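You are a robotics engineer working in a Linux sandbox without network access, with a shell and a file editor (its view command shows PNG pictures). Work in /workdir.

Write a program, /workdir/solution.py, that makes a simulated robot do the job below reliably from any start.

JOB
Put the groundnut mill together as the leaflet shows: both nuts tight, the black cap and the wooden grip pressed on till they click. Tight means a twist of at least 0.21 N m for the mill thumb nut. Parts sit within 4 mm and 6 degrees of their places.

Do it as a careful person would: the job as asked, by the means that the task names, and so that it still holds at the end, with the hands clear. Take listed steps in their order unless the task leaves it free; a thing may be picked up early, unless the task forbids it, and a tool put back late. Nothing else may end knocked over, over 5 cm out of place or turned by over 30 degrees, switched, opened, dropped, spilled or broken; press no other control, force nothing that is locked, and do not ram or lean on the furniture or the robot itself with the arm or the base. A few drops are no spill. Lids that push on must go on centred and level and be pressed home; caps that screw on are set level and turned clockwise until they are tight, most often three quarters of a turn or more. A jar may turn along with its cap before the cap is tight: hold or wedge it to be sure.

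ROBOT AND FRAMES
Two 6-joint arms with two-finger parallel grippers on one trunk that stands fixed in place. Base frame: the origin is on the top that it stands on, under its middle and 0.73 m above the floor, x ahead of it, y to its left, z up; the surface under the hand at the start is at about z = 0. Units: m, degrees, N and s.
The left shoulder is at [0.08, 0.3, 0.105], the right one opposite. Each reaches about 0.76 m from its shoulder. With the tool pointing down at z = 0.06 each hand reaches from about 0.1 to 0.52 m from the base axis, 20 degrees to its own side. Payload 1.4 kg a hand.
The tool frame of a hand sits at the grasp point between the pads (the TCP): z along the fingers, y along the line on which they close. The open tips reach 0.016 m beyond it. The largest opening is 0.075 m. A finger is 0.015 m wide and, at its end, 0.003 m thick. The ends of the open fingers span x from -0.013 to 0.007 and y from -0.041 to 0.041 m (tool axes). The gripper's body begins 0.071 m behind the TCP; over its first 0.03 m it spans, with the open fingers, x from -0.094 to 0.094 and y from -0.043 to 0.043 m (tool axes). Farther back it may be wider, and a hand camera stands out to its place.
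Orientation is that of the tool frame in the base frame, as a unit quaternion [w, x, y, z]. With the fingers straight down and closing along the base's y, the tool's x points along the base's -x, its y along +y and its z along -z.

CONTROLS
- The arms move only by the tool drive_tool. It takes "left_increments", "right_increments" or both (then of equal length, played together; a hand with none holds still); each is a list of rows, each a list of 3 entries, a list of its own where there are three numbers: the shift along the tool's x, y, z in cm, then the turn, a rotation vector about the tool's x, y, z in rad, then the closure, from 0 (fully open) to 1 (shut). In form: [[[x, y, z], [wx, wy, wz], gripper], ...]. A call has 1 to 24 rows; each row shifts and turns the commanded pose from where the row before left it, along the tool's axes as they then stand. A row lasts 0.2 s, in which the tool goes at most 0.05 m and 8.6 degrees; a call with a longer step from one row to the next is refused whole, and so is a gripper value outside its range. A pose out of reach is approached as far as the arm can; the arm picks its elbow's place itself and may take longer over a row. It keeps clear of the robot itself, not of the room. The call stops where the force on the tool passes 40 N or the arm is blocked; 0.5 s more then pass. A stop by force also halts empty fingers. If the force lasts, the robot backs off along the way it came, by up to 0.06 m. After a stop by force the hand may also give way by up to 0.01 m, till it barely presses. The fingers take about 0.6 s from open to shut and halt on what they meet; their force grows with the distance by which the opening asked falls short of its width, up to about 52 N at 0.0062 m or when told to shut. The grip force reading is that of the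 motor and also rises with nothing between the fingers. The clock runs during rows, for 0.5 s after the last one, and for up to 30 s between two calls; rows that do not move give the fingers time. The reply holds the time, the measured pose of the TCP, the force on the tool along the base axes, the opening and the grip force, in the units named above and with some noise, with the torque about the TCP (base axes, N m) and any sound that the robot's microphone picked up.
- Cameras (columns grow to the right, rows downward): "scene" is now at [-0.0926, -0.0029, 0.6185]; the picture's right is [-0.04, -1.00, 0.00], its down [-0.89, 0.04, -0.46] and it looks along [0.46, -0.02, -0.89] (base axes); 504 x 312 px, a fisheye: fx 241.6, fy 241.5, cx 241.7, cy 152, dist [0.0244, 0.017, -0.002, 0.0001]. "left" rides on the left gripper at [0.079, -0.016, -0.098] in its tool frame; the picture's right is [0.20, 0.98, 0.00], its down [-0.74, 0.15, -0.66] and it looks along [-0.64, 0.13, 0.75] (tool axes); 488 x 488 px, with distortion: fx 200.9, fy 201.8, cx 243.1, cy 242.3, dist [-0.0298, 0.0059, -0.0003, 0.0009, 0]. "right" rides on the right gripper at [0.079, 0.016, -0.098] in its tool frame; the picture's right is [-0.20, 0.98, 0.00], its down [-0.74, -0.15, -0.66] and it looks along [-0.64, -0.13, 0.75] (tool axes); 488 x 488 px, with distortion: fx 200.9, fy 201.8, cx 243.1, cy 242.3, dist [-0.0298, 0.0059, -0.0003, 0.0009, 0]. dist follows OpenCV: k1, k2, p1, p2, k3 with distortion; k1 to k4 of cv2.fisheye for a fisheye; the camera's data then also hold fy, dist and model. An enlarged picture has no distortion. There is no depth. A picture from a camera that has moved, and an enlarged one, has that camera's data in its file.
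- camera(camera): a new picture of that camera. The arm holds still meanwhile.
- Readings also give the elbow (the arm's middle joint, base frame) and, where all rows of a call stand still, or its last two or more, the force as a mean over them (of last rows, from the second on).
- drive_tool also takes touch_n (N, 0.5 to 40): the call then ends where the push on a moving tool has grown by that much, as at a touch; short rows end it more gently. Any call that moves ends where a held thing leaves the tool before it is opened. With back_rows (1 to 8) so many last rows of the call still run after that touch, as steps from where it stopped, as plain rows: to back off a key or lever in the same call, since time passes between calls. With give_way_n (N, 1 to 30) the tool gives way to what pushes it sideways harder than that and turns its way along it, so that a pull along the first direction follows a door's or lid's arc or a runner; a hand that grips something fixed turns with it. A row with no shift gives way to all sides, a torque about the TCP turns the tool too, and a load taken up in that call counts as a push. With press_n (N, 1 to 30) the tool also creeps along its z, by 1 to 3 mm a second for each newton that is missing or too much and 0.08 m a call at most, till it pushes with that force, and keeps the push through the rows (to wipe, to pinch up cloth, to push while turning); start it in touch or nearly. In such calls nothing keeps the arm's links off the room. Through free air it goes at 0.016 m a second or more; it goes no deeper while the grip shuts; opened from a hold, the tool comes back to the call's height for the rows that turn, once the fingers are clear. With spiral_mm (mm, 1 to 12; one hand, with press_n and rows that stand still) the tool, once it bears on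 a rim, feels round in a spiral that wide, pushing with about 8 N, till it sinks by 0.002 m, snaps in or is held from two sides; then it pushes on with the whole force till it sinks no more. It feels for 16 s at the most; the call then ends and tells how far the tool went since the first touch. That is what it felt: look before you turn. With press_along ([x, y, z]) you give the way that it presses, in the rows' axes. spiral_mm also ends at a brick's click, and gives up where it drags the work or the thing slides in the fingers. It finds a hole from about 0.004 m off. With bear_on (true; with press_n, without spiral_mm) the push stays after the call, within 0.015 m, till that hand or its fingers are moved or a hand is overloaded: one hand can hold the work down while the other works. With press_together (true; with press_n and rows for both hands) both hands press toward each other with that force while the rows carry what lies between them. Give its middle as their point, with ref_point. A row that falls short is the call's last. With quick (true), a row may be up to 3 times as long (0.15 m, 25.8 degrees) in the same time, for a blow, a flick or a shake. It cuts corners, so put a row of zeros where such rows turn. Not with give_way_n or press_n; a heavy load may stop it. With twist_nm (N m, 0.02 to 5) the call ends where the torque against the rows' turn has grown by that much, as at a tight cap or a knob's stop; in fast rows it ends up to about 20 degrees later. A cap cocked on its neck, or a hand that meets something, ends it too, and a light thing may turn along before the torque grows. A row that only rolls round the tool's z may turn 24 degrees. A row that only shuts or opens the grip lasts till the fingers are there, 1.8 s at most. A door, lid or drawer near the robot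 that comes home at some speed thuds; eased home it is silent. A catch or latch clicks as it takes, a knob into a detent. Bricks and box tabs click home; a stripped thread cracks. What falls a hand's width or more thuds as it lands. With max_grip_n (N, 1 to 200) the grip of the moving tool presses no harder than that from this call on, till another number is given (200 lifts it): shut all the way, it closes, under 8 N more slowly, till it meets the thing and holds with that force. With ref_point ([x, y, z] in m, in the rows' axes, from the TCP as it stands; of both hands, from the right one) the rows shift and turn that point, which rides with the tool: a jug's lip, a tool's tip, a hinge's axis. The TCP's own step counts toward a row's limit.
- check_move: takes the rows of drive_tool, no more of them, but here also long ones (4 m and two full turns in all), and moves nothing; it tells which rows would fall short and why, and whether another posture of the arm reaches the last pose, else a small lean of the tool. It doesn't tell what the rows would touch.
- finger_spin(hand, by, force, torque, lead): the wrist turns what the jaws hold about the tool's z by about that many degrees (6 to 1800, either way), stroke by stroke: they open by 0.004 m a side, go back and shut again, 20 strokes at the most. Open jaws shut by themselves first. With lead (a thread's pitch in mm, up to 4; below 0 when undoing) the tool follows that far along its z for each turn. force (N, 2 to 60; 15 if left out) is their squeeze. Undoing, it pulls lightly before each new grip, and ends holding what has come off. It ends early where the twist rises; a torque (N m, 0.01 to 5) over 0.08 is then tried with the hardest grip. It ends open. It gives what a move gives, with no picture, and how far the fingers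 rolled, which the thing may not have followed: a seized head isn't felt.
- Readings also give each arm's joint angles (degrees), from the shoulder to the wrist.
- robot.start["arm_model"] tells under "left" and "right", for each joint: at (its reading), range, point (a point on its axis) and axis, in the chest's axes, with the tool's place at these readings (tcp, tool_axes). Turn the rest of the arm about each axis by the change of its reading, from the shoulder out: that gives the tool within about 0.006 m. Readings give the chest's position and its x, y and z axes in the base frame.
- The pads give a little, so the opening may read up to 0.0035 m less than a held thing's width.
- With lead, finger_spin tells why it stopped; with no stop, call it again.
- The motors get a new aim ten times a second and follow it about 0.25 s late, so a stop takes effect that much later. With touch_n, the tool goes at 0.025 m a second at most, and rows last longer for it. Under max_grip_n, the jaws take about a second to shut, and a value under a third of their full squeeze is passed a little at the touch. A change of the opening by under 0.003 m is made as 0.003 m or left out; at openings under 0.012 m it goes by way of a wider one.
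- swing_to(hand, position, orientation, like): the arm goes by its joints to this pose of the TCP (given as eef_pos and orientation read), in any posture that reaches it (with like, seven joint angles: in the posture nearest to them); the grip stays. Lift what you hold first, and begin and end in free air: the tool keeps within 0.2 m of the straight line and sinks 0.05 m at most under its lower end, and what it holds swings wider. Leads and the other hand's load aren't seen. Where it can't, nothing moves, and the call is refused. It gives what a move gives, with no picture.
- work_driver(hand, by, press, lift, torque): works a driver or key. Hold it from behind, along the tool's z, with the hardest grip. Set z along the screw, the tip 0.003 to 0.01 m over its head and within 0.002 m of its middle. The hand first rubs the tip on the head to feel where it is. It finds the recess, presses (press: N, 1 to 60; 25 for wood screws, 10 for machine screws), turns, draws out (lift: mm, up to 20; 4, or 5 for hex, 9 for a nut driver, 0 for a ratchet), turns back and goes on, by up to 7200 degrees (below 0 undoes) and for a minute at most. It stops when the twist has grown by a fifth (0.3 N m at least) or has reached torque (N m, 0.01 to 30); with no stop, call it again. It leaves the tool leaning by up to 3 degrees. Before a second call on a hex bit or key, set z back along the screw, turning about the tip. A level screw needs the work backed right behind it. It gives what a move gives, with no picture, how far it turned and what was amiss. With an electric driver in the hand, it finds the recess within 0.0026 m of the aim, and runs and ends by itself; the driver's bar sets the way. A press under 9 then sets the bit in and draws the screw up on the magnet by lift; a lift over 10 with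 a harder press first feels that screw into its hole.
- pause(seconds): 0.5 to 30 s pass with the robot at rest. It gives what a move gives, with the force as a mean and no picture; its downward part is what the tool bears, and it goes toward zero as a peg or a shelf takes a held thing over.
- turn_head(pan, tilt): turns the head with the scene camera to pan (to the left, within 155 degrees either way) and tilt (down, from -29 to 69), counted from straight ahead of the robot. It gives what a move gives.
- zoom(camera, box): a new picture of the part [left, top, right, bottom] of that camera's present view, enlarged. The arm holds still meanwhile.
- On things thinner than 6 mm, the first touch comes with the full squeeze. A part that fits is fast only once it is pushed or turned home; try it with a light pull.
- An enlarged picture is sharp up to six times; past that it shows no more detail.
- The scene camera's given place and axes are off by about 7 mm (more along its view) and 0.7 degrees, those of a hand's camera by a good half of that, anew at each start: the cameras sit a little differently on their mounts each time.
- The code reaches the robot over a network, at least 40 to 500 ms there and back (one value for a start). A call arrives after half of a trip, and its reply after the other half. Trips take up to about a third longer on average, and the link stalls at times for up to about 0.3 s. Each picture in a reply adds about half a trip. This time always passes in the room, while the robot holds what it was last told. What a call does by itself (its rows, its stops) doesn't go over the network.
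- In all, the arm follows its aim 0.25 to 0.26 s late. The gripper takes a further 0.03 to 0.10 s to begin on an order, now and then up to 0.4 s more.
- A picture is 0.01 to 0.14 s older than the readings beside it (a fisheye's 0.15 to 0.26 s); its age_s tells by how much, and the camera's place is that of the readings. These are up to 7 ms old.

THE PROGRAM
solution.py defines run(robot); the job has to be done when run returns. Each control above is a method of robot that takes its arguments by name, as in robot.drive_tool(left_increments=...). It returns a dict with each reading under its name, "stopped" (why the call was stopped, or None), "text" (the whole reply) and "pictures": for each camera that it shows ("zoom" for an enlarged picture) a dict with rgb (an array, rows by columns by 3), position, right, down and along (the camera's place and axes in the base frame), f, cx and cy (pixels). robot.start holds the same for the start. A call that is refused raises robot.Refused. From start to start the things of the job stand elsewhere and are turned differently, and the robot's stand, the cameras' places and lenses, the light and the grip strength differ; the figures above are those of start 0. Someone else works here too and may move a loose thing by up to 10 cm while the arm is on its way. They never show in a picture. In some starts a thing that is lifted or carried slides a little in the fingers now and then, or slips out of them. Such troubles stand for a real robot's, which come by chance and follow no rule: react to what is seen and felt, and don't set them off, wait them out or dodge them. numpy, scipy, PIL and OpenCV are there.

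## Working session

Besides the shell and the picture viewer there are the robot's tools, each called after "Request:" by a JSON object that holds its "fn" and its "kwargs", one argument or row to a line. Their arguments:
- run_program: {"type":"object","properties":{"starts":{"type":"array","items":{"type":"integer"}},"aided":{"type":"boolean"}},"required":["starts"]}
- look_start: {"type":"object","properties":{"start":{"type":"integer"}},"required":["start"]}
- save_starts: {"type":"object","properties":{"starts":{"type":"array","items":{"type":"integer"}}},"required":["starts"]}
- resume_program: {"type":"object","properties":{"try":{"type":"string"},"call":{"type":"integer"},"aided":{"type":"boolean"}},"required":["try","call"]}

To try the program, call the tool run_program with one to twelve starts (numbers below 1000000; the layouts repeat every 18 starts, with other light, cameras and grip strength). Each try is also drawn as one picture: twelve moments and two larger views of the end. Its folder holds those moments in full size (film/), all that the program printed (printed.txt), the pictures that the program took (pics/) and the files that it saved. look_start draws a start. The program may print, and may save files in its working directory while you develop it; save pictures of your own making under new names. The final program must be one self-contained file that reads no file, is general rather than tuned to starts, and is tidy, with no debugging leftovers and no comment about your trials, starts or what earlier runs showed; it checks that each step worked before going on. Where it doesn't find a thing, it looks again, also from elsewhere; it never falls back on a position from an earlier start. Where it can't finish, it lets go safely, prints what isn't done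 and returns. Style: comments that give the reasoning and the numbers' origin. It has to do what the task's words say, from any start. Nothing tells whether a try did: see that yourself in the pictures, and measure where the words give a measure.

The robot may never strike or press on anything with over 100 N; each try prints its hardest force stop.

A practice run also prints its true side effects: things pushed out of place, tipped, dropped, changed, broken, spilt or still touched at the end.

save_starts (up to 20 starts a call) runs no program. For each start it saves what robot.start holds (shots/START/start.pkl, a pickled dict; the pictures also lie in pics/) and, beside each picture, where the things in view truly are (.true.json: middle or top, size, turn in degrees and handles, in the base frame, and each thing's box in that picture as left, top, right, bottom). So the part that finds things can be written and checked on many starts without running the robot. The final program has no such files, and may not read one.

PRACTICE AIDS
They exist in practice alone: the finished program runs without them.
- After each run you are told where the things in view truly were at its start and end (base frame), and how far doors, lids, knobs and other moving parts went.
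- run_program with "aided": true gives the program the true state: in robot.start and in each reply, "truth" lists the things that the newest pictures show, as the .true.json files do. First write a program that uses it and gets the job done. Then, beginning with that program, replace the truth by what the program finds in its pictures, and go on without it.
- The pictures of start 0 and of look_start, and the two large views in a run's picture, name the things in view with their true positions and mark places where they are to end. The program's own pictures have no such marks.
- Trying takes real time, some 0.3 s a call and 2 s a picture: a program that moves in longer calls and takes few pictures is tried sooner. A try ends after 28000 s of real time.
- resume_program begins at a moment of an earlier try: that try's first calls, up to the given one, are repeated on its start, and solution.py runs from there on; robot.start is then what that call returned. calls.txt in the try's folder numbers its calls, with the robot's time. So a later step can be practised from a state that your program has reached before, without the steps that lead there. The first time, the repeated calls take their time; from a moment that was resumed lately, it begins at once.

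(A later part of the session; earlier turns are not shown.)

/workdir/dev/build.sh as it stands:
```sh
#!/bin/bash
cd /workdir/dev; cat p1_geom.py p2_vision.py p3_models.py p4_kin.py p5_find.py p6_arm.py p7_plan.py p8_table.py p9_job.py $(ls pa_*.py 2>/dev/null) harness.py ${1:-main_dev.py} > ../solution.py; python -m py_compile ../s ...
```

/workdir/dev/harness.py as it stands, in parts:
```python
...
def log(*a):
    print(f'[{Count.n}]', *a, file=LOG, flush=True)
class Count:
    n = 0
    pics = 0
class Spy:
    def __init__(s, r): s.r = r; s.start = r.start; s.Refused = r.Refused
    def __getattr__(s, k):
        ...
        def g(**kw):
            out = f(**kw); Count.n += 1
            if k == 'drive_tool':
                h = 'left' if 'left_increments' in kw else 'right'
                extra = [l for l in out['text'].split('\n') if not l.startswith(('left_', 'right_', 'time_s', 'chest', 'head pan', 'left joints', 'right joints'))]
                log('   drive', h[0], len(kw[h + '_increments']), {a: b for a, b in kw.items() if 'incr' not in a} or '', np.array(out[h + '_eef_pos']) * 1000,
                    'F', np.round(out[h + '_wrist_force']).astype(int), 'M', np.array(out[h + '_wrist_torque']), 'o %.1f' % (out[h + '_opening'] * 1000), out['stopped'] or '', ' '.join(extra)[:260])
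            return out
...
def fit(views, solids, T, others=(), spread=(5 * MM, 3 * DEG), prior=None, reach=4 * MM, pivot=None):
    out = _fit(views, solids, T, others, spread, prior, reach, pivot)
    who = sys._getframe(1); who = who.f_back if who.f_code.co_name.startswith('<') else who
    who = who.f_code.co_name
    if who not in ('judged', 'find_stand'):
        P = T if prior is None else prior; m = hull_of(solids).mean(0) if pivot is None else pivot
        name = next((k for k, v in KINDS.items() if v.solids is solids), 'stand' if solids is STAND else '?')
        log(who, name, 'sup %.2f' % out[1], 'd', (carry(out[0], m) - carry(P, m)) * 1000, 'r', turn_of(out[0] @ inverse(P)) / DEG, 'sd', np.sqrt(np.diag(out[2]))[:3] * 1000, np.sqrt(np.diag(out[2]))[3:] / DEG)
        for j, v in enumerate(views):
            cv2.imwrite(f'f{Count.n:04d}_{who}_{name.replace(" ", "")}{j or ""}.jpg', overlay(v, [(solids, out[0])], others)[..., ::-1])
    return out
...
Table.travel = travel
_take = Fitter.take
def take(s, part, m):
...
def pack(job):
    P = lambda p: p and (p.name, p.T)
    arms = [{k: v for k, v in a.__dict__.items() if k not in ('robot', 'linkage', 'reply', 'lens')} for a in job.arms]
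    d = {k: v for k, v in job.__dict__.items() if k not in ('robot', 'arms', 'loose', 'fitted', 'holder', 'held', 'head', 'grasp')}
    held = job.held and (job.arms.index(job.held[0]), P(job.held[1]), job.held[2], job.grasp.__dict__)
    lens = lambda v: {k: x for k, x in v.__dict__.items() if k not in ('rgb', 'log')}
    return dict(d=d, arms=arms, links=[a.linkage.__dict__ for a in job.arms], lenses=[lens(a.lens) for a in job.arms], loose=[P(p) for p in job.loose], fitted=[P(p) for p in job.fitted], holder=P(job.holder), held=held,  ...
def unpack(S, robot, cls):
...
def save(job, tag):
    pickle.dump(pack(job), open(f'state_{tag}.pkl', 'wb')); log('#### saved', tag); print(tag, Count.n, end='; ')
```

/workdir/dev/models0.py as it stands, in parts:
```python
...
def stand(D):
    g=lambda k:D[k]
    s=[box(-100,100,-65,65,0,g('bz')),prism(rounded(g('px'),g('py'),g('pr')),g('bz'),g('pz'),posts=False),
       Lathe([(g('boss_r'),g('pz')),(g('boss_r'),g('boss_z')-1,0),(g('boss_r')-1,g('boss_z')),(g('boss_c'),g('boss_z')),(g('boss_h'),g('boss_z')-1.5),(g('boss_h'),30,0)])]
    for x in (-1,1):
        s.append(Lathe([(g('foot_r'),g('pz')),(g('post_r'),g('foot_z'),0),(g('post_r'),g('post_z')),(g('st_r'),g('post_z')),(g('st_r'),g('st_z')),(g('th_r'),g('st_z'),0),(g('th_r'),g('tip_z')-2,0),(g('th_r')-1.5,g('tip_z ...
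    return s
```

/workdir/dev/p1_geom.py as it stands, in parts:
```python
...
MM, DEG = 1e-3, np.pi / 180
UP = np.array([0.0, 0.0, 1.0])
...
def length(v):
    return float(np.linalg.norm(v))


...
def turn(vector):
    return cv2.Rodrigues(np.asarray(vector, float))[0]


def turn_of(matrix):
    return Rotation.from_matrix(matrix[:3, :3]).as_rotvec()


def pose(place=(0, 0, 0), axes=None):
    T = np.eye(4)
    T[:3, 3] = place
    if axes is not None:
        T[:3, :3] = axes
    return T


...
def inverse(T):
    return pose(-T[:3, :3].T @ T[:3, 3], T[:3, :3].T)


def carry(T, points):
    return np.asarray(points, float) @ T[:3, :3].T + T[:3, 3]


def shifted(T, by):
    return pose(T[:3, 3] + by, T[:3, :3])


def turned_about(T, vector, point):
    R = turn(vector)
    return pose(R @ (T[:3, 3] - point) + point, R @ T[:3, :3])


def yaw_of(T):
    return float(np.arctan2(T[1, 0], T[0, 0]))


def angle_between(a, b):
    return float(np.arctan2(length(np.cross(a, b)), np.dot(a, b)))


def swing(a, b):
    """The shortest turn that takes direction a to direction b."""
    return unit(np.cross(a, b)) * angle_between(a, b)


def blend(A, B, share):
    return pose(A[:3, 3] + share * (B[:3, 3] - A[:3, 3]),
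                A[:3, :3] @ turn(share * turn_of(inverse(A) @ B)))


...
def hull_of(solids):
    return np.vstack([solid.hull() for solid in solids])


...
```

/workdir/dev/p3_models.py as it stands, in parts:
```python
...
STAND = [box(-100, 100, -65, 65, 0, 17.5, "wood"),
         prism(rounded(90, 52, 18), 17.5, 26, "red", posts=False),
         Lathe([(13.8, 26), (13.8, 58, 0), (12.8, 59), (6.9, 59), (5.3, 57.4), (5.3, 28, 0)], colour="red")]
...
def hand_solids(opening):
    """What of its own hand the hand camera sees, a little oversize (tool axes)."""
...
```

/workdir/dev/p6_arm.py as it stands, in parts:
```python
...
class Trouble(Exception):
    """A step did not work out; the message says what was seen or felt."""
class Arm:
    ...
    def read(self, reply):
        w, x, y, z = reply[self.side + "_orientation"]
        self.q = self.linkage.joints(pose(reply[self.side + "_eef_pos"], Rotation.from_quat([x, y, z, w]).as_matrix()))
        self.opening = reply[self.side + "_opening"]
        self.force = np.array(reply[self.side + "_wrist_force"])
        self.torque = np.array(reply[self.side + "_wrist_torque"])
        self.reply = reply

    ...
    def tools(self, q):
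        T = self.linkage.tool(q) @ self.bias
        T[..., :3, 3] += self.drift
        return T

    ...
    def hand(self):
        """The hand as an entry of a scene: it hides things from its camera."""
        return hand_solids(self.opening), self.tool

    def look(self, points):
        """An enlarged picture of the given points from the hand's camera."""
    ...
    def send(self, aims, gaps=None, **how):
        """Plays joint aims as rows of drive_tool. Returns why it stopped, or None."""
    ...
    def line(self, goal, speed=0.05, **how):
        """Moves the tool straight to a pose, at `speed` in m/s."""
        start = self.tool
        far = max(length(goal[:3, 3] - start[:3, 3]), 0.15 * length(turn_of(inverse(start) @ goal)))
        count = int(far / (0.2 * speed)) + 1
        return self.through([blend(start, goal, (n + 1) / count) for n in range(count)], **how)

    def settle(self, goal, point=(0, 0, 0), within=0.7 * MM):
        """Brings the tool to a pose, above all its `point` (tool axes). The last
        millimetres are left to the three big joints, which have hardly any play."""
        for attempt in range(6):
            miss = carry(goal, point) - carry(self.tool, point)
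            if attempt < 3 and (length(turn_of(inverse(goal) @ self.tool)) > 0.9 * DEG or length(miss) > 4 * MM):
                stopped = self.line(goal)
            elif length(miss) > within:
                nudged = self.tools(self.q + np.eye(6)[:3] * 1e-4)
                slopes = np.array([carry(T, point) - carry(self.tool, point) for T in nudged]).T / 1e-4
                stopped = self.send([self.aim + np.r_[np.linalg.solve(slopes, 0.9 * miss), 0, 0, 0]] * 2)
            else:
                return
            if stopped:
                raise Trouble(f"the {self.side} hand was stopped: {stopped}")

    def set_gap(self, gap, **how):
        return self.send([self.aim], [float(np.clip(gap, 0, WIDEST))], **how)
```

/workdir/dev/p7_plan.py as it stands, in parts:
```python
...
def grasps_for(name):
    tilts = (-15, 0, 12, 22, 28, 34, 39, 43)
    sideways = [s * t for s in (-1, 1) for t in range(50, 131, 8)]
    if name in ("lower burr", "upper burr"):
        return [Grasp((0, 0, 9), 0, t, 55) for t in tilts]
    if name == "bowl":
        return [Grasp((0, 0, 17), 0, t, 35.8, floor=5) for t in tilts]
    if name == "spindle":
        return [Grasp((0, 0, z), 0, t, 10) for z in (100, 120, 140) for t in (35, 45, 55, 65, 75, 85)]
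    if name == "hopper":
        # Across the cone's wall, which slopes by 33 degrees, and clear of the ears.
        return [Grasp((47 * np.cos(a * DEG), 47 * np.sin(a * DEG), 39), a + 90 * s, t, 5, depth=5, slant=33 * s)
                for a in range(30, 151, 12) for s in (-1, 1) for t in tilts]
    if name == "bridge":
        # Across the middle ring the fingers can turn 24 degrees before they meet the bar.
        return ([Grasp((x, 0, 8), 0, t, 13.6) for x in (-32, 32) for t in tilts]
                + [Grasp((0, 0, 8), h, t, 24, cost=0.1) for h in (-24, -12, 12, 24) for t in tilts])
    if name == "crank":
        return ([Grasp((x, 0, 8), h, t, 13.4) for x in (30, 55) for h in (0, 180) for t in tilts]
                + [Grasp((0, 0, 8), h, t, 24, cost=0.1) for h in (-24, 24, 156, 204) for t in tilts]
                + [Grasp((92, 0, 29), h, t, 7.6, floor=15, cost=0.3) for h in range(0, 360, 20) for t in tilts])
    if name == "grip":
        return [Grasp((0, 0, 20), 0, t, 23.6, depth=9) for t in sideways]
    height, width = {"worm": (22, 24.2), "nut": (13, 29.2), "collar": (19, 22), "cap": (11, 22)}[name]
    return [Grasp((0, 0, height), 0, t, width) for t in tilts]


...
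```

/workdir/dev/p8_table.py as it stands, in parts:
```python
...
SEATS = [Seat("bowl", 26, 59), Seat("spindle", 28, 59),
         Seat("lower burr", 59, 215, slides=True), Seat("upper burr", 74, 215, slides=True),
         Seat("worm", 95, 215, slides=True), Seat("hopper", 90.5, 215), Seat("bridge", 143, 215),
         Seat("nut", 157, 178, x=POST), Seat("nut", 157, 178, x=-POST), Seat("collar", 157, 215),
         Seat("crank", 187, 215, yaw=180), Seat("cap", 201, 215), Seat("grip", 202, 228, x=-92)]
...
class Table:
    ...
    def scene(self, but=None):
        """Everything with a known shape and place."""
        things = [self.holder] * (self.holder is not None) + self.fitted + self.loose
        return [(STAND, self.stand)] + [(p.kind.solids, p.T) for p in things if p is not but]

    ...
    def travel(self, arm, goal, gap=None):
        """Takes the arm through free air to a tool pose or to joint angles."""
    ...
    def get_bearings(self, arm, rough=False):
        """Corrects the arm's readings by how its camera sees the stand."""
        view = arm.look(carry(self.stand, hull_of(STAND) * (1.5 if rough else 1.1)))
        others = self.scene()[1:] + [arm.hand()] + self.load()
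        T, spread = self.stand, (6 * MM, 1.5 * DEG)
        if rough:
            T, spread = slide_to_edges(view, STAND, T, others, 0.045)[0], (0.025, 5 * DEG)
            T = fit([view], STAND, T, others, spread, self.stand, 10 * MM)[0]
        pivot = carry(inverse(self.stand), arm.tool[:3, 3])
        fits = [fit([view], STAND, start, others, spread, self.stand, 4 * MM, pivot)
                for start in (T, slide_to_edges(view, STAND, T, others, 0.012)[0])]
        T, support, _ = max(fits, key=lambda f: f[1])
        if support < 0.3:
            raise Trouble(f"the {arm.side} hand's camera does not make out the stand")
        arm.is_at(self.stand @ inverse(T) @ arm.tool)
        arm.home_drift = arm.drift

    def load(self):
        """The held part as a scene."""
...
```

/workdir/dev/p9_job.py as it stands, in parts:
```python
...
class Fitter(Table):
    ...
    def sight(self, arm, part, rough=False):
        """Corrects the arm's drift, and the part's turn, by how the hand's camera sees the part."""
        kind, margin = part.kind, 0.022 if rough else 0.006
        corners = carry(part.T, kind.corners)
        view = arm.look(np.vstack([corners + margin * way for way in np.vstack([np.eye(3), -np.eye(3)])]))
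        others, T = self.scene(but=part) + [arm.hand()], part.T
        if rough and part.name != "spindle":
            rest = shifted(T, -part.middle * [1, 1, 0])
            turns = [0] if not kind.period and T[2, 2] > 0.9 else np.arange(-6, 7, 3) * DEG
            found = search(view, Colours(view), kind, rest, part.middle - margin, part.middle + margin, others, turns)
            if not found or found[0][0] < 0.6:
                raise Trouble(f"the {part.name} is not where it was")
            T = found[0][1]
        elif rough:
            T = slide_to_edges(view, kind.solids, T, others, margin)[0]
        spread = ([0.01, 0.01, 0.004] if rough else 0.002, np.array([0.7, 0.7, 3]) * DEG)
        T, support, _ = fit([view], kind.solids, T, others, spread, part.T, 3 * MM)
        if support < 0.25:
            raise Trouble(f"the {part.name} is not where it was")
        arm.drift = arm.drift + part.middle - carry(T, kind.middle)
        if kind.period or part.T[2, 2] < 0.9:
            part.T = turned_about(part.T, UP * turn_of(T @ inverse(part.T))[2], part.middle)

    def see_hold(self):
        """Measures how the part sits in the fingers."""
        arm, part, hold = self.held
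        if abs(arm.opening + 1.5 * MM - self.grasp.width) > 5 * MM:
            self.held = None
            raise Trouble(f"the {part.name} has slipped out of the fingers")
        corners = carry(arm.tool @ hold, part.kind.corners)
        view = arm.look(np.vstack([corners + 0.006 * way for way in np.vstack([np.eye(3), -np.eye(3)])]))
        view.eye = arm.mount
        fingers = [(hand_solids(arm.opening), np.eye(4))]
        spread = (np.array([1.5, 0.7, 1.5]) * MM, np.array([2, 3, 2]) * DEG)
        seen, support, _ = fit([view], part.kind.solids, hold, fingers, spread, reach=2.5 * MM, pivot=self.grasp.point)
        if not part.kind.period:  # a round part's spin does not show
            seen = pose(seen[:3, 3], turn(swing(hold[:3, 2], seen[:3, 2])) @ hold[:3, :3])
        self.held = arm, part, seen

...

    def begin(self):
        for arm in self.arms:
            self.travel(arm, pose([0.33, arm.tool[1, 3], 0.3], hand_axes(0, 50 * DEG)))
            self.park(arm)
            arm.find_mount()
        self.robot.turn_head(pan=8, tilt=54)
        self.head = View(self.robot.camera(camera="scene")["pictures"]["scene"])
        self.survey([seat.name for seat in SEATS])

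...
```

View /tmp/m.png

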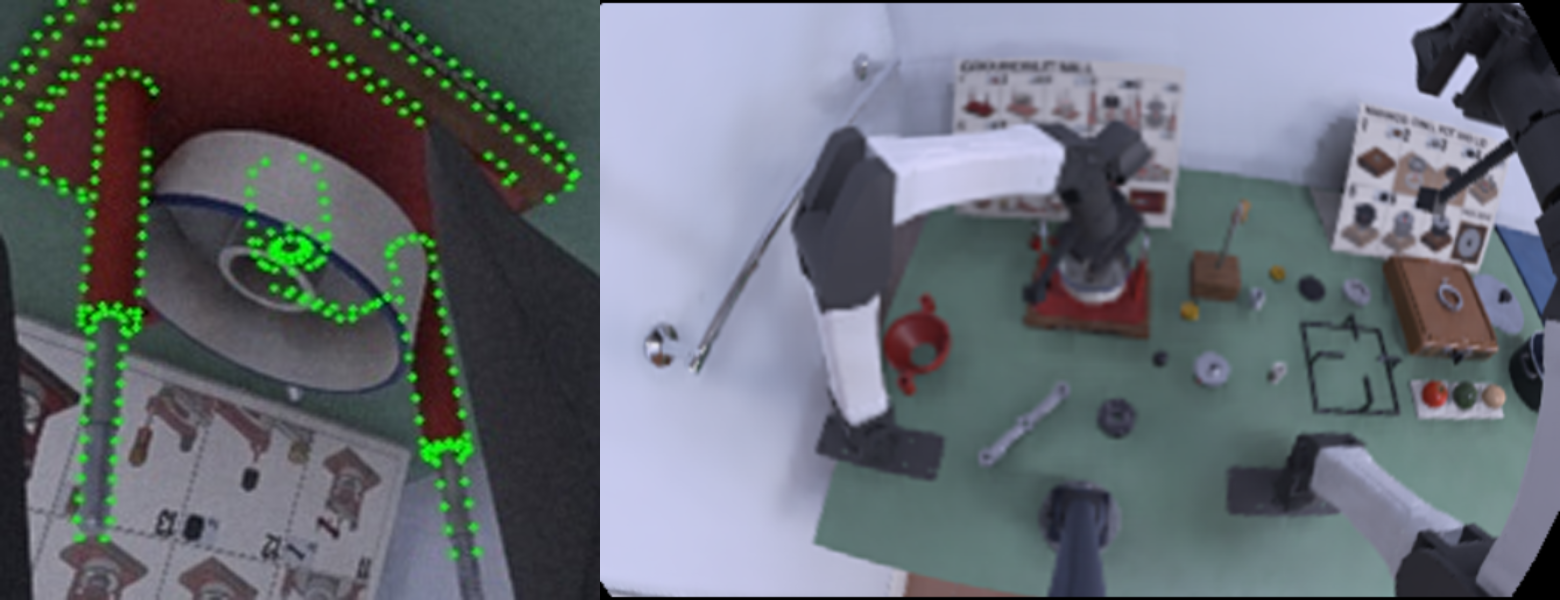

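```bash
cd /workdir/dev; python - <<'E'
import re
s=open('p6_arm.py').read()
old=s[s.index("    def settle(self"):s.index("    def set_gap(")]
new='''    def nudge(self, point, by, rows=1, **how):
        """Shifts a point of the tool (tool axes) by the three big joints alone. They have
        hardly any play, so this is the exact way to go a few millimetres."""
        nudged = self.tools(self.q + np.eye(6)[:3] * 1e-4)
        slopes = np.array([carry(T, point) - carry(self.tool, point) for T in nudged]).T / 1e-4
        step = np.r_[np.linalg.solve(slopes, by), 0, 0, 0]
        return self.send([self.aim + step * min(n / rows, 1) for n in range(1, rows + 2)], **how)

    def settle(self, goal, point=(0, 0, 0), within=0.7 * MM):
        """Brings the tool to a pose, above all its `point` (tool axes)."""
        for attempt in range(6):
            miss = carry(goal, point) - carry(self.tool, point)
            if attempt < 3 and (length(turn_of(inverse(goal) @ self.tool)) > 0.9 * DEG or length(miss) > 5 * MM):
                stopped = self.line(goal)
            elif length(miss) > within:
                stopped = self.nudge(point, 0.9 * miss)
            else:
                return
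            if stopped:
                raise Trouble(f"the {self.side} hand was stopped: {stopped}")

'''
s=s.replace(old,new); open('p6_arm.py','w').write(s)

s=open('p7_plan.py').read()
s=s.replace("for z in (100, 120, 140) for t in (35, 45, 55, 65, 75, 85)]","for z in (125, 145) for t in (22, 28, 34, 39, 45, 55)]")
open('p7_plan.py','w').write(s)

s=open('p8_table.py').read()
s=s.replace('''        view = arm.look(carry(self.stand, hull_of(STAND) * (1.5 if rough else 1.1)))
''','''        view = arm.look(np.vstack([carry(self.stand, hull_of(STAND) * (1.5 if rough else 1.1))]
                                  + [carry(T, hull_of(solids)) for solids, T in self.load()]))
''')
s=s.replace('''        arm.home_drift = arm.drift

    def load''','''        arm.home_drift, view.eye = arm.drift, arm.tool @ arm.mount
        return view

    def load''')
open('p8_table.py','w').write(s)

s=open('p9_job.py').read()
old=s[s.index("    def see_hold(self)"):s.index("    def begin(self)")]
new='''    def see_hold(self, view=None):
        """Measures how the part sits in the fingers."""
        arm, part, hold = self.held
        if abs(arm.opening + 1.5 * MM - self.grasp.width) > 5 * MM:
            self.held = None
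            raise Trouble(f"the {part.name} has slipped out of the fingers")
        view = view or arm.look(around(carry(arm.tool @ hold, part.kind.corners), 6 * MM))
        eye, view.eye = view.eye, arm.mount
        fingers = [(hand_solids(arm.opening), np.eye(4))]
        spread = (np.array([1.5, 0.7, 1.5]) * MM, np.array([2, 3, 2]) * DEG)
        seen, support, _ = fit([view], part.kind.solids, hold, fingers, spread, reach=2.5 * MM, pivot=self.grasp.point)
        if not part.kind.period:  # a round part's spin does not show
            seen = pose(seen[:3, 3], turn(swing(hold[:3, 2], seen[:3, 2])) @ hold[:3, :3])
        self.held, view.eye = (arm, part, seen), eye

    # ---- putting on

    def see_spindle(self, arm):
        """Measures how the spindle leans in its bore."""
        spindle = next(p for p in self.fitted if p.name == "spindle")
        view = arm.look(around(carry(spindle.T, [[0, 0, 0.14], [0, 0, 0.187]]), 12 * MM))
        others = self.scene(but=spindle) + [arm.hand()] + self.load()
        spindle.T = fit([view], spindle.kind.solids, spindle.T, others, (0.3 * MM, 0.8 * DEG), None,
                        3 * MM, np.array([0, 0, 0.015]))[0]
        return spindle.T

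    def observe(self):
        """One picture tells where the held part is over the stand. Returns its pose."""
        arm = self.held[0]
        self.see_hold(self.get_bearings(arm))
        return arm.tool @ self.held[2]

    def line_up(self, goal, mouth):
        """Brings the held part to a pose, by eye, above all its point `mouth`."""
        arm = self.held[0]
        for attempt in range(6):
            T = self.observe()
            miss = carry(goal, mouth) - carry(T, mouth)
            if length(miss * [1, 1, 0.6]) < (0.5 + 0.1 * attempt) * MM and angle_between(T[:3, 2], goal[:3, 2]) < 1.2 * DEG:
                return
            arm.settle(goal @ inverse(self.held[2]), carry(self.held[2], mouth), 0.4 * MM)

    def put_on(self, seat, move):
        arm, part, hold = self.held
        arm.drift = arm.home_drift
        off, mouth = np.zeros(3), np.zeros(3)

        def part_at(height, twist=0.0):
            lean = off * (height - 0.04) / 0.175
            return shifted(turned_about(move.target, twist * UP, move.target[:3, 3]), UP * (height - seat.height) + lean)

        self.travel(arm, part_at(seat.entry + 15 * MM, move.twist) @ inverse(hold))
        if seat.slides:
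            self.observe()
            off = (carry(self.see_spindle(arm), [0, 0, 0.187]) - self.stand[:3, 3]) * [1, 1, 0]
        self.line_up(part_at(seat.entry + 2.5 * MM, move.twist), mouth)
        arm.nudge(self.held[2][:3, 3], -9 * MM * UP, 3)
        log('entered', (self.observe()[2, 3] - seat.entry) / MM)
        lowest = max(seat.entry - 0.08, seat.height) if seat.slides else seat.height + 2 * MM
        arm.line(part_at(lowest) @ inverse(self.held[2]), 0.025, touch_n=12)
        log('lowered', (self.observe()[2, 3] - lowest) / MM)
        arm.set_gap(self.grasp.width + 10 * MM)
        part.T, self.held = move.target, None
        self.fitted.append(part)
        arm.line(shifted(arm.tool, UP * (seat.entry + 0.012 - lowest)))
        self.get_bearings(arm)

'''
s=s.replace(old,new)
s=s.replace('''        view = arm.look(np.vstack([corners + margin * way for way in np.vstack([np.eye(3), -np.eye(3)])]))
''','''        view = arm.look(around(corners, margin))
''')
open('p9_job.py','w').write(s)

s=open('p1_geom.py').read()
s=s.replace('''def blend(A''','''def around(points, margin):
    """The points, each moved by a margin in all six directions."""
    return np.vstack([points + margin * way for way in np.vstack([np.eye(3), -np.eye(3)])])


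def blend(A''')
open('p1_geom.py','w').write(s)

s=open('harness.py').read()
s=s.replace('''            out = f(**kw); Count.n += 1
''','''            out = f(**kw); Count.n += 1
            if out.get('truth'):
                tr = out['truth']; Count.truth = tr['things'] if isinstance(tr, dict) else tr
''')
s=s.replace('''    pics = 0
''','''    truth = []
NAMES = {'bowl': 'paste bowl', 'spindle': 'mill spindle', 'worm': 'feed worm', 'hopper': 'mill hopper', 'bridge': 'bridge bar', 'collar': 'spacer collar', 'crank': 'mill crank', 'nut': 'mill thumb nut', 'cap': 'spindle cap', 'grip': 'crank grip', 'lower burr': 'lower burr', 'upper burr': 'upper burr'}
def true(name):
    return ' '.join(f"{[round(c * 1000) for c in t['centre']]} yaw {t['yaw']:.0f} tilt {t['tilt']}" for t in Count.truth if t['name'] == NAMES[name])
''')
s=s.replace('''extra = [l for l in out['text'].split('\\n') if not l.startswith(('left_',''','''extra = [l for l in out['text'].split('\\n') if not l.startswith(('stops so far', 'left_',''')
s=s.replace('''_take = Fitter.take''','''_observe = Fitter.observe
def observe(s):
    T = _observe(s); p = s.held[1]
    log('  OBS', p.name, 'origin-stand', (T[:3, 3] - s.stand[:3, 3]) * 1000, 'lean', T[:2, 2] / DEG, 'yaw %.1f' % (yaw_of(T) / DEG), 'mid', carry(T, p.kind.middle) * 1000, 'TRUE', true(p.name)); return T
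Fitter.observe = observe
_take = Fitter.take''')
s=s.replace('''    if who not in ('judged', 'find_stand'):''','''    if who not in ('judged', 'find_stand') and not (who == 'get_bearings' and Count.last == Count.n):
        Count.last = Count.n''').replace("    n = 0\n","    n = 0\n    last = -1\n")
s+='''def resume(robot, path, cls):
    job = unpack(pickle.load(open(path, 'rb')), robot, cls)
    return job
'''
s=s.replace('''grasp')}''','''grasp', 'move')}''')
open('harness.py','w').write(s)
E
cat > main_dev.py <<'E'
def run(robot):
    robot = Spy(robot)
    try:
        job = resume(robot, '/workdir/runs/012_start0/state_0.pkl', Fitter)
        for i in range(0, 5):
            job.step(SEATS[i]); save(job, i + 1)
            log('TRUE', [(p.name, true(p.name)) for p in job.fitted])
    except Exception:
        log(traceback.format_exc()); print(traceback.format_exc()[-400:])
E
./build.sh; sed -n 12,16p ../runs/012_start0/calls.txt
```

```text
12 15.4 s zoom
13 15.5 s zoom
14 15.6 s zoom
15 28.9 s drive_tool
16 29.6 s drive_tool
```

Request:
{"fn": "resume_program", "kwargs": {
  "try": "012_start0",
  "call": 14,
  "aided": true
}}

```text
start 0: the program ran to its end; ended at 280 s after 223 calls; force stops 0; side effects: none; picture: runs/013_start0/film.png
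truly, at the start (base frame, m): paste bowl middle [0.405, 0.283, 0.017], turned -98.0 degrees; mill spindle middle [0.418, -0.19, 0.1], turned -92.0 degrees; lower burr middle [0.153, -0.037, 0.008], turned 146.0 degrees; upper burr middle [0.243, -0.178, 0.011], turned -37.0 degrees; feed worm middle [0.384, -0.265, 0.017], turned 147.0 degrees; mill hopper middle [0.219, 0.271, 0.026], turned -176.0 degrees; bridge bar middle [0.127, 0.089, 0.007], turned 143.0 degrees; spacer collar middle [0.243, -0.285, 0.015], turned 36.0 degrees; mill crank middle [0.477, 0.083, 0.021], turned 99.0 degrees; mill thumb nut middle [0.346, -0.145, 0.01], turned -18.0 degrees; mill thumb nut middle [0.45, -0.318, 0.01], turned 32.0 degrees; spindle cap middle [0.256, -0.098, 0.01], turned -14.0 degrees; crank grip middle [0.603, -0.266, 0.014], turned -25.0 degrees; little burner cap middle [0.425, -0.385, 0.008], turned -90.0 degrees; spindle holder middle [0.418, -0.19, 0.023], turned -92.0 degrees; burner crown middle [0.425, -0.48, 0.011], turned -90.0 degrees
truly, at the end (base frame, m): paste bowl middle [0.355, 0.021, 0.047], turned -178.0 degrees; mill spindle middle [0.355, 0.021, 0.124], turned -50.0 degrees; lower burr middle [0.355, 0.021, 0.07], turned 129.0 degrees; upper burr middle [0.355, 0.02, 0.088], turned -18.0 degrees; feed worm middle [0.384, -0.265, 0.017], turned 147.0 degrees; mill hopper middle [0.219, 0.271, 0.026], turned -176.0 degrees; bridge bar middle [0.127, 0.089, 0.007], turned 143.0 degrees; spacer collar middle [0.243, -0.285, 0.015], turned 36.0 degrees; mill crank middle [0.477, 0.083, 0.021], turned 99.0 degrees; mill thumb nut middle [0.346, -0.145, 0.01], turned -18.0 degrees; mill thumb nut middle [0.45, -0.318, 0.01], turned 32.0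 degrees; spindle cap middle [0.256, -0.098, 0.01], turned -14.0 degrees; crank grip middle [0.603, -0.266, 0.014], turned -25.0 degrees; spindle holder middle [0.418, -0.19, 0.023], turned -92.0 degrees; little burner cap middle [0.425, -0.385, 0.008], turned -90.0 degrees; square pan support middle [0.27, -0.435, 0.023], turned -90.0 degrees
1 73; 2 137; 3 165; 4 230;                                                                                                                                             ~~~~~^^^^^^^^^^^^
  File "solution.py", line 1360, in take
    self.sight(arm, part)
    ~~~~~~~~~~^^^^^^^^^^^
  File "solution.py", line 1392, in sight
    raise Trouble(f"the {part.name} is not where it was")
<run_path>.Trouble: the worm is not where it was
```

```bash
cd /workdir/runs/013_start0; grep -v "see_hold\|get_bearings" log.txt | sed 's/stops so far.*//' | cut -c1-190 | grep -v "drive . 2 " | head -130
```

```text
[14] === TAKE bowl left merit 0.45 at [401.54 283.62  17.07] head -0 tilt 22 -> head -40 tilt 22 pt [ 0.  0. 17.] twist 0
[15]    drive l 24  [261.1 109.2 171.3] F [1 1 2] M [-0.05 -0.07 -0.06] o 75.0  
[16]    drive l 1  [261.  109.4 171.2] F [1 1 2] M [-0.04 -0.05 -0.09] o 75.0  
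[16] travel left q [-43.  95.  84.  83.  -1.  -0.] t 3.2
[18]    drive l 16  [404.3 285.8  59.2] F [-1  0  2] M [-0.03  0.07 -0.01] o 53.9  
[18] travel left q [-3. 83. 99. 51.  3. -3.] t 1.9
[19] sight bowl sup 0.60 d [-1.29  1.08 -0.37] r [ 0.71 -0.59  0.02] sd [0.14 0.07 0.15] [0.16 0.13 2.99]
[20]    drive l 3  [398.4 283.4  47.8] F [ 0 -1  0] M [0.05 0.07 0.07] o 53.9  
[22] sight bowl sup 0.50 d [-0.27 -0.45  0.05] r [ 0.68 -0.75  0.01] sd [0.11 0.05 0.11] [0.12 0.11 2.99]
[23]    drive l 4 {'touch_n': 25} [399.3 284.6  29.3] F [-1  0  2] M [-0.04  0.12 -0.07] o 53.9  
[24] sight bowl sup 0.54 d [ 0.24 -1.47 -1.12] r [0.46 0.9  0.01] sd [0.11 0.05 0.1 ] [0.14 0.11 2.99]
[26]    drive l 1  [399.2 282.   23.5] F [1 3 4] M [-0.27  0.13 -0.1 ] o 35.9  
[27]    drive l 6  [396.9 281.3  71.7] F [ 0  0 -5] M [-0.02 -0.07 -0.07] o 35.9  
[29]    drive l 24  [265.2  27.8 156.2] F [-4  4 -4] M [ 0.06  0.09 -0.06] o 35.9  
[30]    drive l 6  [358.2  22.2 102.7] F [-6  5 -4] M [ 0.08  0.06 -0.05] o 35.9  
[30] travel left q [-44.  73.  76.  62.   2.  -4.] t 16.4
[31]   OBS bowl origin-stand [-0.56  1.07 78.42] lean [-0.91  1.  ] yaw -40.0 mid [355.92  22.93  95.42] TRUE [361, 18, 94] yaw -138 tilt 1
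[32]    drive l 3  [357.1  21.9  87.4] F [-2  4  5] M [-0.06  0.17 -0.09] o 35.9  
[38]   OBS bowl origin-stand [ 0.68  0.45 60.06] lean [ 1.12 -0.02] yaw -38.9 mid [357.76  22.    77.05] TRUE [363, 17, 75] yaw -151 tilt 18
[45]   OBS bowl origin-stand [-1.45  1.44 60.26] lean [ 4.27 -3.11] yaw -40.1 mid [356.57  22.08  77.19] TRUE [361, 17, 76] yaw -153 tilt 17
[46]    drive l 3  [354.5  23.5  85. ] F [ 5 -6  0] M [ 0.03  0.11 -0.09] o 33.4  
[52]   OBS bowl origin-stand [-1.31  2.6  61.9 ] lean [ 6.2  -7.71] yaw -39.6 mid [357.29  21.87  78.65] TRUE [363, 17, 77] yaw -153 tilt 11
[53]    drive l 4  [351.6  25.   81.7] F [ 4 -5  1] M [ 0.14  0.03 -0.02] o 33.4  
[59]   OBS bowl origin-stand [ 4.37  1.05 61.57] lean [-2.26  0.52] yaw -38.7 mid [360.45  22.76  78.56] TRUE [366, 18, 79] yaw -152 tilt 1
[66]   OBS bowl origin-stand [ 0.2  -0.72 61.55] lean [0.5  0.47] yaw -40.3 mid [357.11  20.98  78.55] TRUE [362, 15, 79] yaw -154 tilt 1
[67]    drive l 4  [361.3  17.6  84.6] F [-6  4  6] M [0.07 0.07 0.03] o 33.4  
[68]   OBS bowl origin-stand [ 5.12 -4.55 61.48] lean [-0.29  0.81] yaw -40.3 mid [361.79  17.25  78.48] TRUE [366, 12, 79] yaw -153 tilt 0
[68] entered 2.482412473147587
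[69]    drive l 8 {'touch_n': 12} [364.1  15.1  84.6] F [-5  4 -2] M [-0.02 -0.07  0.02] o 33.4 stopped in row 3 (left hand): the force on the tool changed by as much as was asked; the comma
[70]   OBS bowl origin-stand [ 8.66 -6.07 60.9 ] lean [-0.17  0.25] yaw -39.9 mid [365.37  15.56  77.9 ] TRUE [370, 10, 79] yaw -153 tilt 0
[70] lowered 32.89860492578073
[71]    drive l 1  [364.1  15.   85. ] F [0 1 0] M [0.04 0.06 0.02] o 45.5  
[72]    drive l 6  [363.   15.9 124.3] F [ 2  0 -3] M [-0.07 -0.08  0.  ] o 45.5  
[73] #### saved 1
[73] TRUE [('bowl', '[374, 11, 70] yaw -154 tilt 30')]
[73] === TAKE spindle right merit 0.98 at [ 419.16 -187.39   99.46] head 18 tilt 28 -> head 50 tilt 28 pt [  0.   0. 125.] twist 0
[74]    drive l 24  [301.2 295.2 540.5] F [ 1 -2 -1] M [-0.09  0.13  0.07] o 74.6  
[75]    drive l 1  [301.2 295.2 540.5] F [ 1 -2 -1] M [-0.06  0.14  0.01] o 74.6  
[75] travel left q [ -2. 129.  73.  40.   1.   1.] t 3.3
[76]    drive r 24  [263.9 -72.9 165.9] F [-3 -5 -3] M [0.06 0.   0.06] o 75.0  
[77]    drive r 1  [263.6 -73.3 165.8] F [-2 -4 -2] M [ 0.08 -0.04  0.04] o 75.0  
[77] travel right q [48. 89. 80. 82. -0.  1.] t 3.3
[79]    drive r 13  [ 388.8 -185.   178.7] F [-4 -1 -3] M [-0.07  0.07 -0.08] o 28.4  
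[79] travel right q [18. 93. 84. 66.  1.  3.] t 1.5
[80] sight spindle sup 0.69 d [10.12 -7.88  1.14] r [-0.06  0.03  3.42] sd [2.41 0.35 0.86] [0.15 0.68 2.33]
[81]    drive r 3  [ 404.6 -191.6  170.2] F [-6 -1 -4] M [-0.03  0.08 -0.07] o 28.4  
[82] sight spindle sup 0.70 d [ 1.07 -0.42 -0.43] r [-0.21  0.02  5.84] sd [1.2  0.25 0.46] [0.15 0.64 1.92]
[83]    drive r 5 {'touch_n': 25} [ 421.1 -185.9  143.1] F [-1  0  2] M [-0.09  0.09 -0.08] o 28.4  
[84] sight spindle sup 0.71 d [-0.98  0.5   0.82] r [-0.2  -0.15  5.35] sd [1.22 0.24 0.29] [0.16 0.65 1.99]
[86]    drive r 1  [ 420.8 -186.   140.5] F [-6 -2 -1] M [-0.08  0.08 -0.05] o 8.8  
[87]    drive r 6  [ 417.8 -186.5  187.6] F [-6 -2 -6] M [-0.02 -0.11 -0.01] o 8.8  
[89]    drive r 16  [356.7  35.3 217.8] F [-2 -7  4] M [-0.37  0.01  0.04] o 9.0  
[89] travel right q [48. 68. 47. 78.  1.  1.] t 3.8
[90]   OBS spindle origin-stand [16.11 -0.14 82.4 ] lean [-3.27  1.35] yaw 50.1 mid [367.53  23.63 175.72] TRUE [363, 20, 177] yaw -59 tilt 4
[91]    drive r 4  [352.7  37.7 196.4] F [5 5 8] M [-0.31 -0.18  0.02] o 9.0  
[97]   OBS spindle origin-stand [-4.85 -6.46 60.6 ] lean [1.39 1.96] yaw 50.5 mid [354.19  18.31 154.02] TRUE [351, 16, 156] yaw -53 tilt 4
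[104]   OBS spindle origin-stand [-2.72 -1.56 60.62] lean [1.24 1.26] yaw 50.7 mid [356.06  22.06 154.07] TRUE [352, 19, 155] yaw -52 tilt 5
[111]   OBS spindle origin-stand [-4.57  0.83 62.05] lean [2.28 0.45] yaw 50.1 mid [355.9   23.12 155.47] TRUE [353, 21, 157] yaw -53 tilt 4
[118]   OBS spindle origin-stand [-0.6  -2.37 60.74] lean [0.5  0.86] yaw 50.9 mid [356.97  20.6  154.22] TRUE [355, 19, 155] yaw -52 tilt 2
[124]   OBS spindle origin-stand [-1.56 -1.33 61.63] lean [0.85 0.8 ] yaw 50.2 mid [356.59  21.53 155.11] TRUE [355, 20, 156] yaw -52 tilt 2
[131]    drive r 4  [353.8  32.2 194.4] F [-3 -1 -1] M [-0.05  0.08 -0.1 ] o 9.0  
[132]   OBS spindle origin-stand [ 0.48  0.33 55.93] lean [0.84 0.84] yaw 50.3 mid [358.61  23.27 149.41] TRUE [357, 22, 151] yaw -52 tilt 1
[132] entered -3.07046963475769
[133]    drive r 7 {'touch_n': 12} [350.7  30.2 167.8] F [4 5 4] M [-0.11  0.11 -0.09] o 9.0  
[134]   OBS spindle origin-stand [-1.84 -1.35 28.55] lean [0.77 0.27] yaw 50.3 mid [356.16  20.65 122.04] TRUE [355, 20, 124] yaw -52 tilt 0
[134] lowered -1.4481238127391216
[135]    drive r 1  [352.6  31.5 168.6] F [4 6 2] M [-0.06  0.07 -0.05] o 20.0  
[136]    drive r 6  [350.6  29.7 209.8] F [-6 -5 -5] M [ 0.04 -0.05 -0.08] o 20.0  
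[137] #### saved 2
[137] TRUE [('bowl', '[355, 21, 47] yaw -178 tilt 0'), ('spindle', '[355, 20, 124] yaw -52 tilt 0')]
[137] === TAKE lower burr right merit 0.95 at [153.36 -37.58   7.5 ] head 70 tilt 34 -> head 50 tilt 34 pt [0. 0. 9.] twist 0
[138]    drive r 24  [141.5 -29.3  66.1] F [3 4 1] M [-0.06  0.07  0.08] o 73.0  
[138] travel right q [ 72. 111. 127.  35.   0.   6.] t 3.1
[139] sight lower burr sup 0.62 d [-8.27  6.13 -0.95] r [0.1  0.26 0.01] sd [0.1  0.19 0.15] [0.18 0.2  3.  ]
[140]    drive r 3  [136.3 -30.6  52.8] F [ 2 -2  3] M [-0.09  0.05  0.08] o 73.0  
[141] sight lower burr sup 0.57 d [-0.5  -0.09 -0.72] r [0.11 0.37 0.02] sd [0.06 0.11 0.08] [0.1  0.11 3.  ]
[142]    drive r 4 {'touch_n': 25} [135.4 -30.5  31.7] F [ 1 -1  3] M [-0.09  0.05  0.09] o 73.0  
[143] sight lower burr sup 0.56 d [-0.47  0.24  0.25] r [0.1  0.49 0.01] sd [0.07 0.11 0.06] [0.09 0.09 3.  ]
[146]    drive r 1  [136.5 -29.9  29.8] F [-1 -2  0] M [ 0.02 -0.05  0.04] o 53.9  
[147]    drive r 6  [135.3 -36.5  76.3] F [ 1  0 -6] M [ 0.1  -0.03  0.03] o 53.9  
[149]    drive r 22  [349.1  19.2 259.6] F [-2 -2 -4] M [ 0.05 -0.06 -0.09] o 53.9  
[149] travel right q [46. 73. 45. 80.  4. -0.] t 5.1
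[150]   OBS lower burr origin-stand [  4.32  -6.36 227.83] lean [0.17 0.17] yaw 51.1 mid [361.09  15.23 235.33] TRUE [359, 14, 237] yaw 128 tilt 0
[151] see_spindle spindle sup 0.35 d [ 0.01 -0.05  0.24] r [-0.22  0.22  0.42] sd [0.25 0.25 0.27] [0.14 0.13 0.68]
[152]   OBS lower burr origin-stand [  4.48  -6.25 227.62] lean [0.12 0.16] yaw 51.2 mid [361.25  15.34 235.12] TRUE [359, 14, 237] yaw 128 tilt 0
[153]    drive r 3  [346.5  26.8 247.5] F [7 6 3] M [-0.07  0.06  0.09] o 53.9  
[158]   OBS lower burr origin-stand [  0.77   1.03 217.37] lean [-0.02 -0.03] yaw 49.9 mid [357.52  22.59 224.87] TRUE [356, 21, 227] yaw 126 tilt 0
[159]    drive r 4  [346.   25.7 244. ] F [-4 -5 -6] M [0.   0.03 0.04] o 53.9  
[160]   OBS lower burr origin-stand [  0.76   0.05 212.22] lean [0.36 0.57] yaw 49.8 mid [357.56  21.68 219.72] TRUE [356, 20, 222] yaw 126 tilt 1
[160] entered -2.7753925224437426
[161]    drive r 17 {'touch_n': 12} [344.7  28.1 166.4] F [5 6 0] M [-0.05  0.06 -0.09] o 53.9  
[162]   OBS lower burr origin-stand [ -0.47   1.94 133.25] lean [0.73 0.55] yaw 50.5 mid [356.38  23.57 140.75] TRUE [355, 22, 143] yaw 127 tilt 0
[162] lowered -1.7513016681719729
[163]    drive r 1  [346.1  31.6 170.2] F [5 5 4] M [-0.04  0.06  0.  ] o 64.9  
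[164]    drive r 11  [345.4  28.1 262.7] F [-5 -5 -6] M [ 0.09 -0.02 -0.08] o 64.9  
[165] #### saved 3
[165] TRUE [('bowl', '[355, 21, 47] yaw -178 tilt 0'), ('spindle', '[354, 20, 124] yaw -49 tilt 0'), ('lower burr', '[355, 20, 70] yaw 130 tilt 0')]
[165] === TAKE upper burr left merit 0.95 at [ 244.74 -177.28   10.49] head -70 tilt 34 -> head -40 tilt 34 pt [0. 0. 9.] twist 0
[166]    drive r 19  [ 296.9 -306.8  537. ] F [ 0  2 -4] M [0.02 0.08 0.03] o 75.0  
[166] travel right q [ -1. 129.  73.  42.  -0.  -0.] t 2.6
[167]    drive l 24  [ 318.3 -127.2  156.2] F [-5  6 -4] M [-0.07 -0.11  0.03] o 74.6  
[168]    drive l 11  [ 254.  -165.    63.9] F [-1  1  3] M [ 0.1  -0.05 -0.05] o 74.6  
[168] travel left q [-66.  59.  69.  46.  -3.  -1.] t 4.9
[169] sight upper burr sup 0.49 d [-2.82 -0.1   1.95] r [-0.62 -0.33  0.01] sd [0.08 0.2  0.14] [0.16 0.18 3.  ]
[170]    drive l 4  [ 241.4 -173.6   51.3] F [-2  5  1] M [0.07 0.11 0.05] o 74.6  
[171] sight upper burr sup 0.45 d [0.13 0.06 0.62] r [-0.66 -0.38  0.03] sd [0.06 0.11 0.07] [0.1  0.11 3.  ]
[172]    drive l 4 {'touch_n': 25} [ 240.7 -175.7   27.6] F [-2  2  2] M [ 0.12 -0.04 -0.05] o 74.6  
[173] sight upper burr sup 0.52 d [-1.24  0.05 -1.41] r [-0.47  0.01  0.04] sd [0.06 0.12 0.05] [0.09 0.09 3.  ]
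[178]    drive l 1  [ 239.2 -174.3   23.2] F [ 1 -2  2] M [ 0.05  0.13 -0.04] o 51.5  
[179]    drive l 6  [ 237.8 -167.    64.1] F [ 0 -2 -6] M [-0.06 -0.04  0.01] o 51.5  
[181]    drive l 19  [353.5  24.4 255. ] F [-5  6 -9] M [ 0.   -0.01 -0.03] o 51.5  
[181] travel left q [-44.  76.  47.  85.   3.  -4.] t 4.6
[182]   OBS upper burr origin-stand [  3.28  -3.58 234.67] lean [ 0.37 -0.58] yaw -39.8 mid [360.11  17.87 245.17] TRUE [358, 16, 247] yaw -19 tilt 0
[183] see_spindle spindle sup 0.38 d [-0.04 -0.05 -0.07] r [ 0.37  0.21 -0.11] sd [0.27 0.22 0.26] [0.11 0.15 0.73]
[184]   OBS upper burr origin-stand [  3.37  -3.65 234.46] lean [ 0.29 -0.5 ] yaw -39.8 mid [360.18  17.82 244.96] TRUE [358, 16, 247] yaw -18 tilt 0
[185]    drive l 3  [351.5  26.9 235.2] F [ 6 -6  3] M [ 0.09  0.07 -0.02] o 51.5  
[191]   OBS upper burr origin-stand [  0.34   1.13 216.17] lean [-0.06  0.2 ] yaw -39.3 mid [357.09  22.73 226.67] TRUE [355, 21, 229] yaw -18 tilt 1
[196]   OBS upper burr origin-stand [  1.5    0.67 217.09] lean [-0.38  0.48] yaw -39.3 mid [358.18  22.32 227.59] TRUE [356, 21, 230] yaw -18 tilt 1
[203]   OBS upper burr origin-stand [  1.16   0.69 216.58] lean [-0.21  0.52] yaw -39.1 mid [357.88  22.34 227.08] TRUE [356, 21, 229] yaw -18 tilt 1
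[210]   OBS upper burr origin-stand [  1.45   0.79 217.55] lean [ 0.31 -0.35] yaw -39.5 mid [358.26  22.28 228.05] TRUE [356, 21, 230] yaw -18 tilt 0
[217]   OBS upper burr origin-stand [  0.65   0.48 216.33] lean [ 0.32 -0.61] yaw -39.7 mid [357.46  21.93 226.83] TRUE [356, 20, 229] yaw -18 tilt 0
[224]    drive l 4  [348.3  27.6 230.4] F [-4  3 -5] M [-0.07  0.06 -0.03] o 51.5  
[225]   OBS upper burr origin-stand [ -1.03   1.27 209.44] lean [ 1.39 -1.53] yaw -40.0 mid [355.98  22.55 219.93] TRUE [354, 21, 222] yaw -19 tilt 2
[225] entered -5.558201936029072
[226]    drive l 16 {'touch_n': 12} [349.2  25.2 154.5] F [ 5 -5  0] M [ 0.06  0.11 -0.03] o 51.5  
[227]   OBS upper burr origin-stand [ -0.91  -0.24 133.46] lean [-0.97  0.13] yaw -39.3 mid [355.67  21.34 143.96] TRUE [355, 19, 146] yaw -18 tilt 1
[227] lowered -1.5363333039565275
[228]    drive l 1  [353.1  21.8 159. ] F [ 5 -4  3] M [ 0.07  0.03 -0.07] o 65.6  
[229]    drive l 11  [354.5  20.9 251.8] F [-4  5 -6] M [-0.07 -0.06 -0.08] o 65.6  
[230] #### saved 4
```

```bash
cd /workdir; python - <<'E'
import json,glob
seen={}
for f in glob.glob('shots/*/pics/*.true.json'):
    for t in json.load(open(f))['things']:
        seen.setdefault(t['name'],[]).append(t)
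for k,v in seen.items():
    print(k,len(v),v[0]['size'],v[0]['foot_top_z'],{a:b for a,b in v[0].items() if a not in('name','centre','size','yaw','tilt','foot_top_z','box')})
for i in sorted(glob.glob('shots/*'),key=lambda s:int(s.split('/')[1])):
    T=[t for f in glob.glob(i+'/pics/*.true.json') for t in json.load(open(f))['things']]
    print(i,{t['name'][:9]:t['yaw'] for t in T if t['name'] in('mill spindle','spindle holder')},end='; ')
E
cd runs/013_start0; ls f*.jpg | tr '\n' ' ' | cut -c1-1800; python -c "
import cv2, numpy as np
fs=['f0031_get_bearings_stand.jpg','f0031_see_hold_bowl.jpg','f0137_get_bearings_stand.jpg','f0024_sight_bowl.jpg','f0124_get_bearings_stand.jpg','f0124_see_hold_spindle.jpg']
ims=[cv2.resize(cv2.imread(f),(640,640),interpolation=cv2.INTER_CUBIC) for f in fs]
cv2.imwrite('/tmp/m.png',np.vstack([np.hstack(ims[:3]),np.hstack(ims[3:])]))
"
```

```text
paste bowl 51 [0.112, 0.109, 0.034] [0.0, 0.034] {}
mill spindle 51 [0.01, 0.01, 0.187] [0.006, 0.193] {}
lower burr 51 [0.056, 0.056, 0.015] [0.0, 0.015] {}
upper burr 51 [0.056, 0.056, 0.021] [0.0, 0.021] {}
feed worm 51 [0.025, 0.025, 0.034] [0.0, 0.034] {}
mill hopper 51 [0.166, 0.106, 0.052] [0.0, 0.052] {}
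bridge bar 51 [0.168, 0.024, 0.014] [0.0, 0.014] {}
spacer collar 51 [0.022, 0.022, 0.03] [0.0, 0.03] {}
mill crank 51 [0.118, 0.024, 0.041] [0.0, 0.041] {}
mill thumb nut 102 [0.03, 0.03, 0.019] [0.0, 0.019] {}
spindle cap 51 [0.022, 0.022, 0.02] [0.0, 0.02] {}
crank grip 51 [0.029, 0.029, 0.056] [-0.002, 0.029] {}
little burner cap 42 [0.056, 0.056, 0.015] [0.0, 0.015] {}
square pan support 30 [0.17, 0.17, 0.046] [0.0, 0.046] {}
burner crown 42 [0.058, 0.058, 0.021] [0.0, 0.021] {}
spindle holder 21 [0.08, 0.07, 0.045] [0.0, 0.045] {}
mill stand 9 [0.2, 0.13, 0.178] [0.0, 0.178] {}
one-ring cooker 9 [0.21, 0.24, 0.079] [0.0, 0.079] {}
shots/0 {'mill spin': -92.0, 'spindle h': -92.0}; shots/1 {'mill spin': -90.0, 'spindle h': -90.0}; shots/2 {'mill spin': -88.0, 'spindle h': -88.0}; shots/3 {'mill spin': -95.0}; shots/4 {'mill spin': -87.0, 'spindle h': -87.0}; shots/6 {'mill spin': -90.0}; shots/7 {'mill spin': -88.0}; shots/8 {'mill spin': -95.0}; shots/9 {'mill spin': -113.0, 'spindle h': -122.0}; shots/10 {'mill spin': -80.0}; shots/11 {'mill spin': -87.0, 'spindle h': -87.0}; shots/12 {'mill spin': -87.0}; shots/13 {'mill spin': -94.0}; shots/14 {'mill spin': -86.0}; shots/15 {'mill spin': -88.0, 'spindle h': -88.0}; shots/16 {'mill spin': -70.0}; shots/17 {'mill spin': -76.0}; f0017_get_bearings_stand.jpg f0019_sight_bowl.jpg f0022_sight_bowl.jpg f0024_sight_bowl.jpg f0028_see_hold_bowl.jpg f0031_get_bearings_stand.jpg f0031_see_hold_bowl.jpg f0038_get_bearings_stand.jpg f0038_see_hold_bowl.jpg f0045_get_bearings_stand.jpg f0045_see_hold_bowl.jpg f0052_get_bearings_stand.jpg f0052_see_hold_bowl.jpg f0059_get_bearings_stand.jpg f0059_see_hold_bowl.jpg f0066_get_bearings_stand.jpg f0066_see_hold_bowl.jpg f0068_get_bearings_stand.jpg f0068_see_hold_bowl.jpg f0070_get_bearings_stand.jpg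 f0070_see_hold_bowl.jpg f0073_get_bearings_stand.jpg f0078_get_bearings_stand.jpg f0080_sight_spindle.jpg f0082_sight_spindle.jpg f0084_sight_spindle.jpg f0088_see_hold_spindle.jpg f0090_get_bearings_stand.jpg f0090_see_hold_spindle.jpg f0097_get_bearings_stand.jpg f0097_see_hold_spindle.jpg f0104_get_bearings_stand.jpg f0104_see_hold_spindle.jpg f0111_get_bearings_stand.jpg f0111_see_hold_spindle.jpg f0118_get_bearings_stand.jpg f0118_see_hold_spindle.jpg f0124_get_bearings_stand.jpg f0124_see_hold_spindle.jpg f0132_get_bearings_stand.jpg f0132_see_hold_spindle.jpg f0134_get_bearings_stand.jpg f0134_see_hold_spindle.jpg f0137_get_bearings_stand.jpg f0139_sight_lowerburr.jpg f0141_sight_lowerburr.jpg f0143_sight_lowerburr.jpg f0148_see_hold_lowerburr.jpg f0150_get_bearings_stand.jpg f0150_see_hold_lowerburr.jpg f0151_see_spindle_spindle.jpg f0152_get_bearings_stand.jpg f0152_see_hold_lowerburr.jpg f0158_get_bearings_stand.jpg f0158_see_hold_lowerburr.jpg f0160_get_bearings_stand.jpg f0160_see_hold_lowerburr.jpg f0162_get_bearings_stand.jpg f0162_see_hold_lowerburr.jpg f0165_get_bearings_stand.jpg f0169_sight_upperburr.jpg f0171_sight_upperburr.jpg f0173_sight_upperburr.jpg f0180_see_hold_upperburr.jpg f0182_get_bearings_stand.jpg f0182_see_hold_upperburr.jpg f0183
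```

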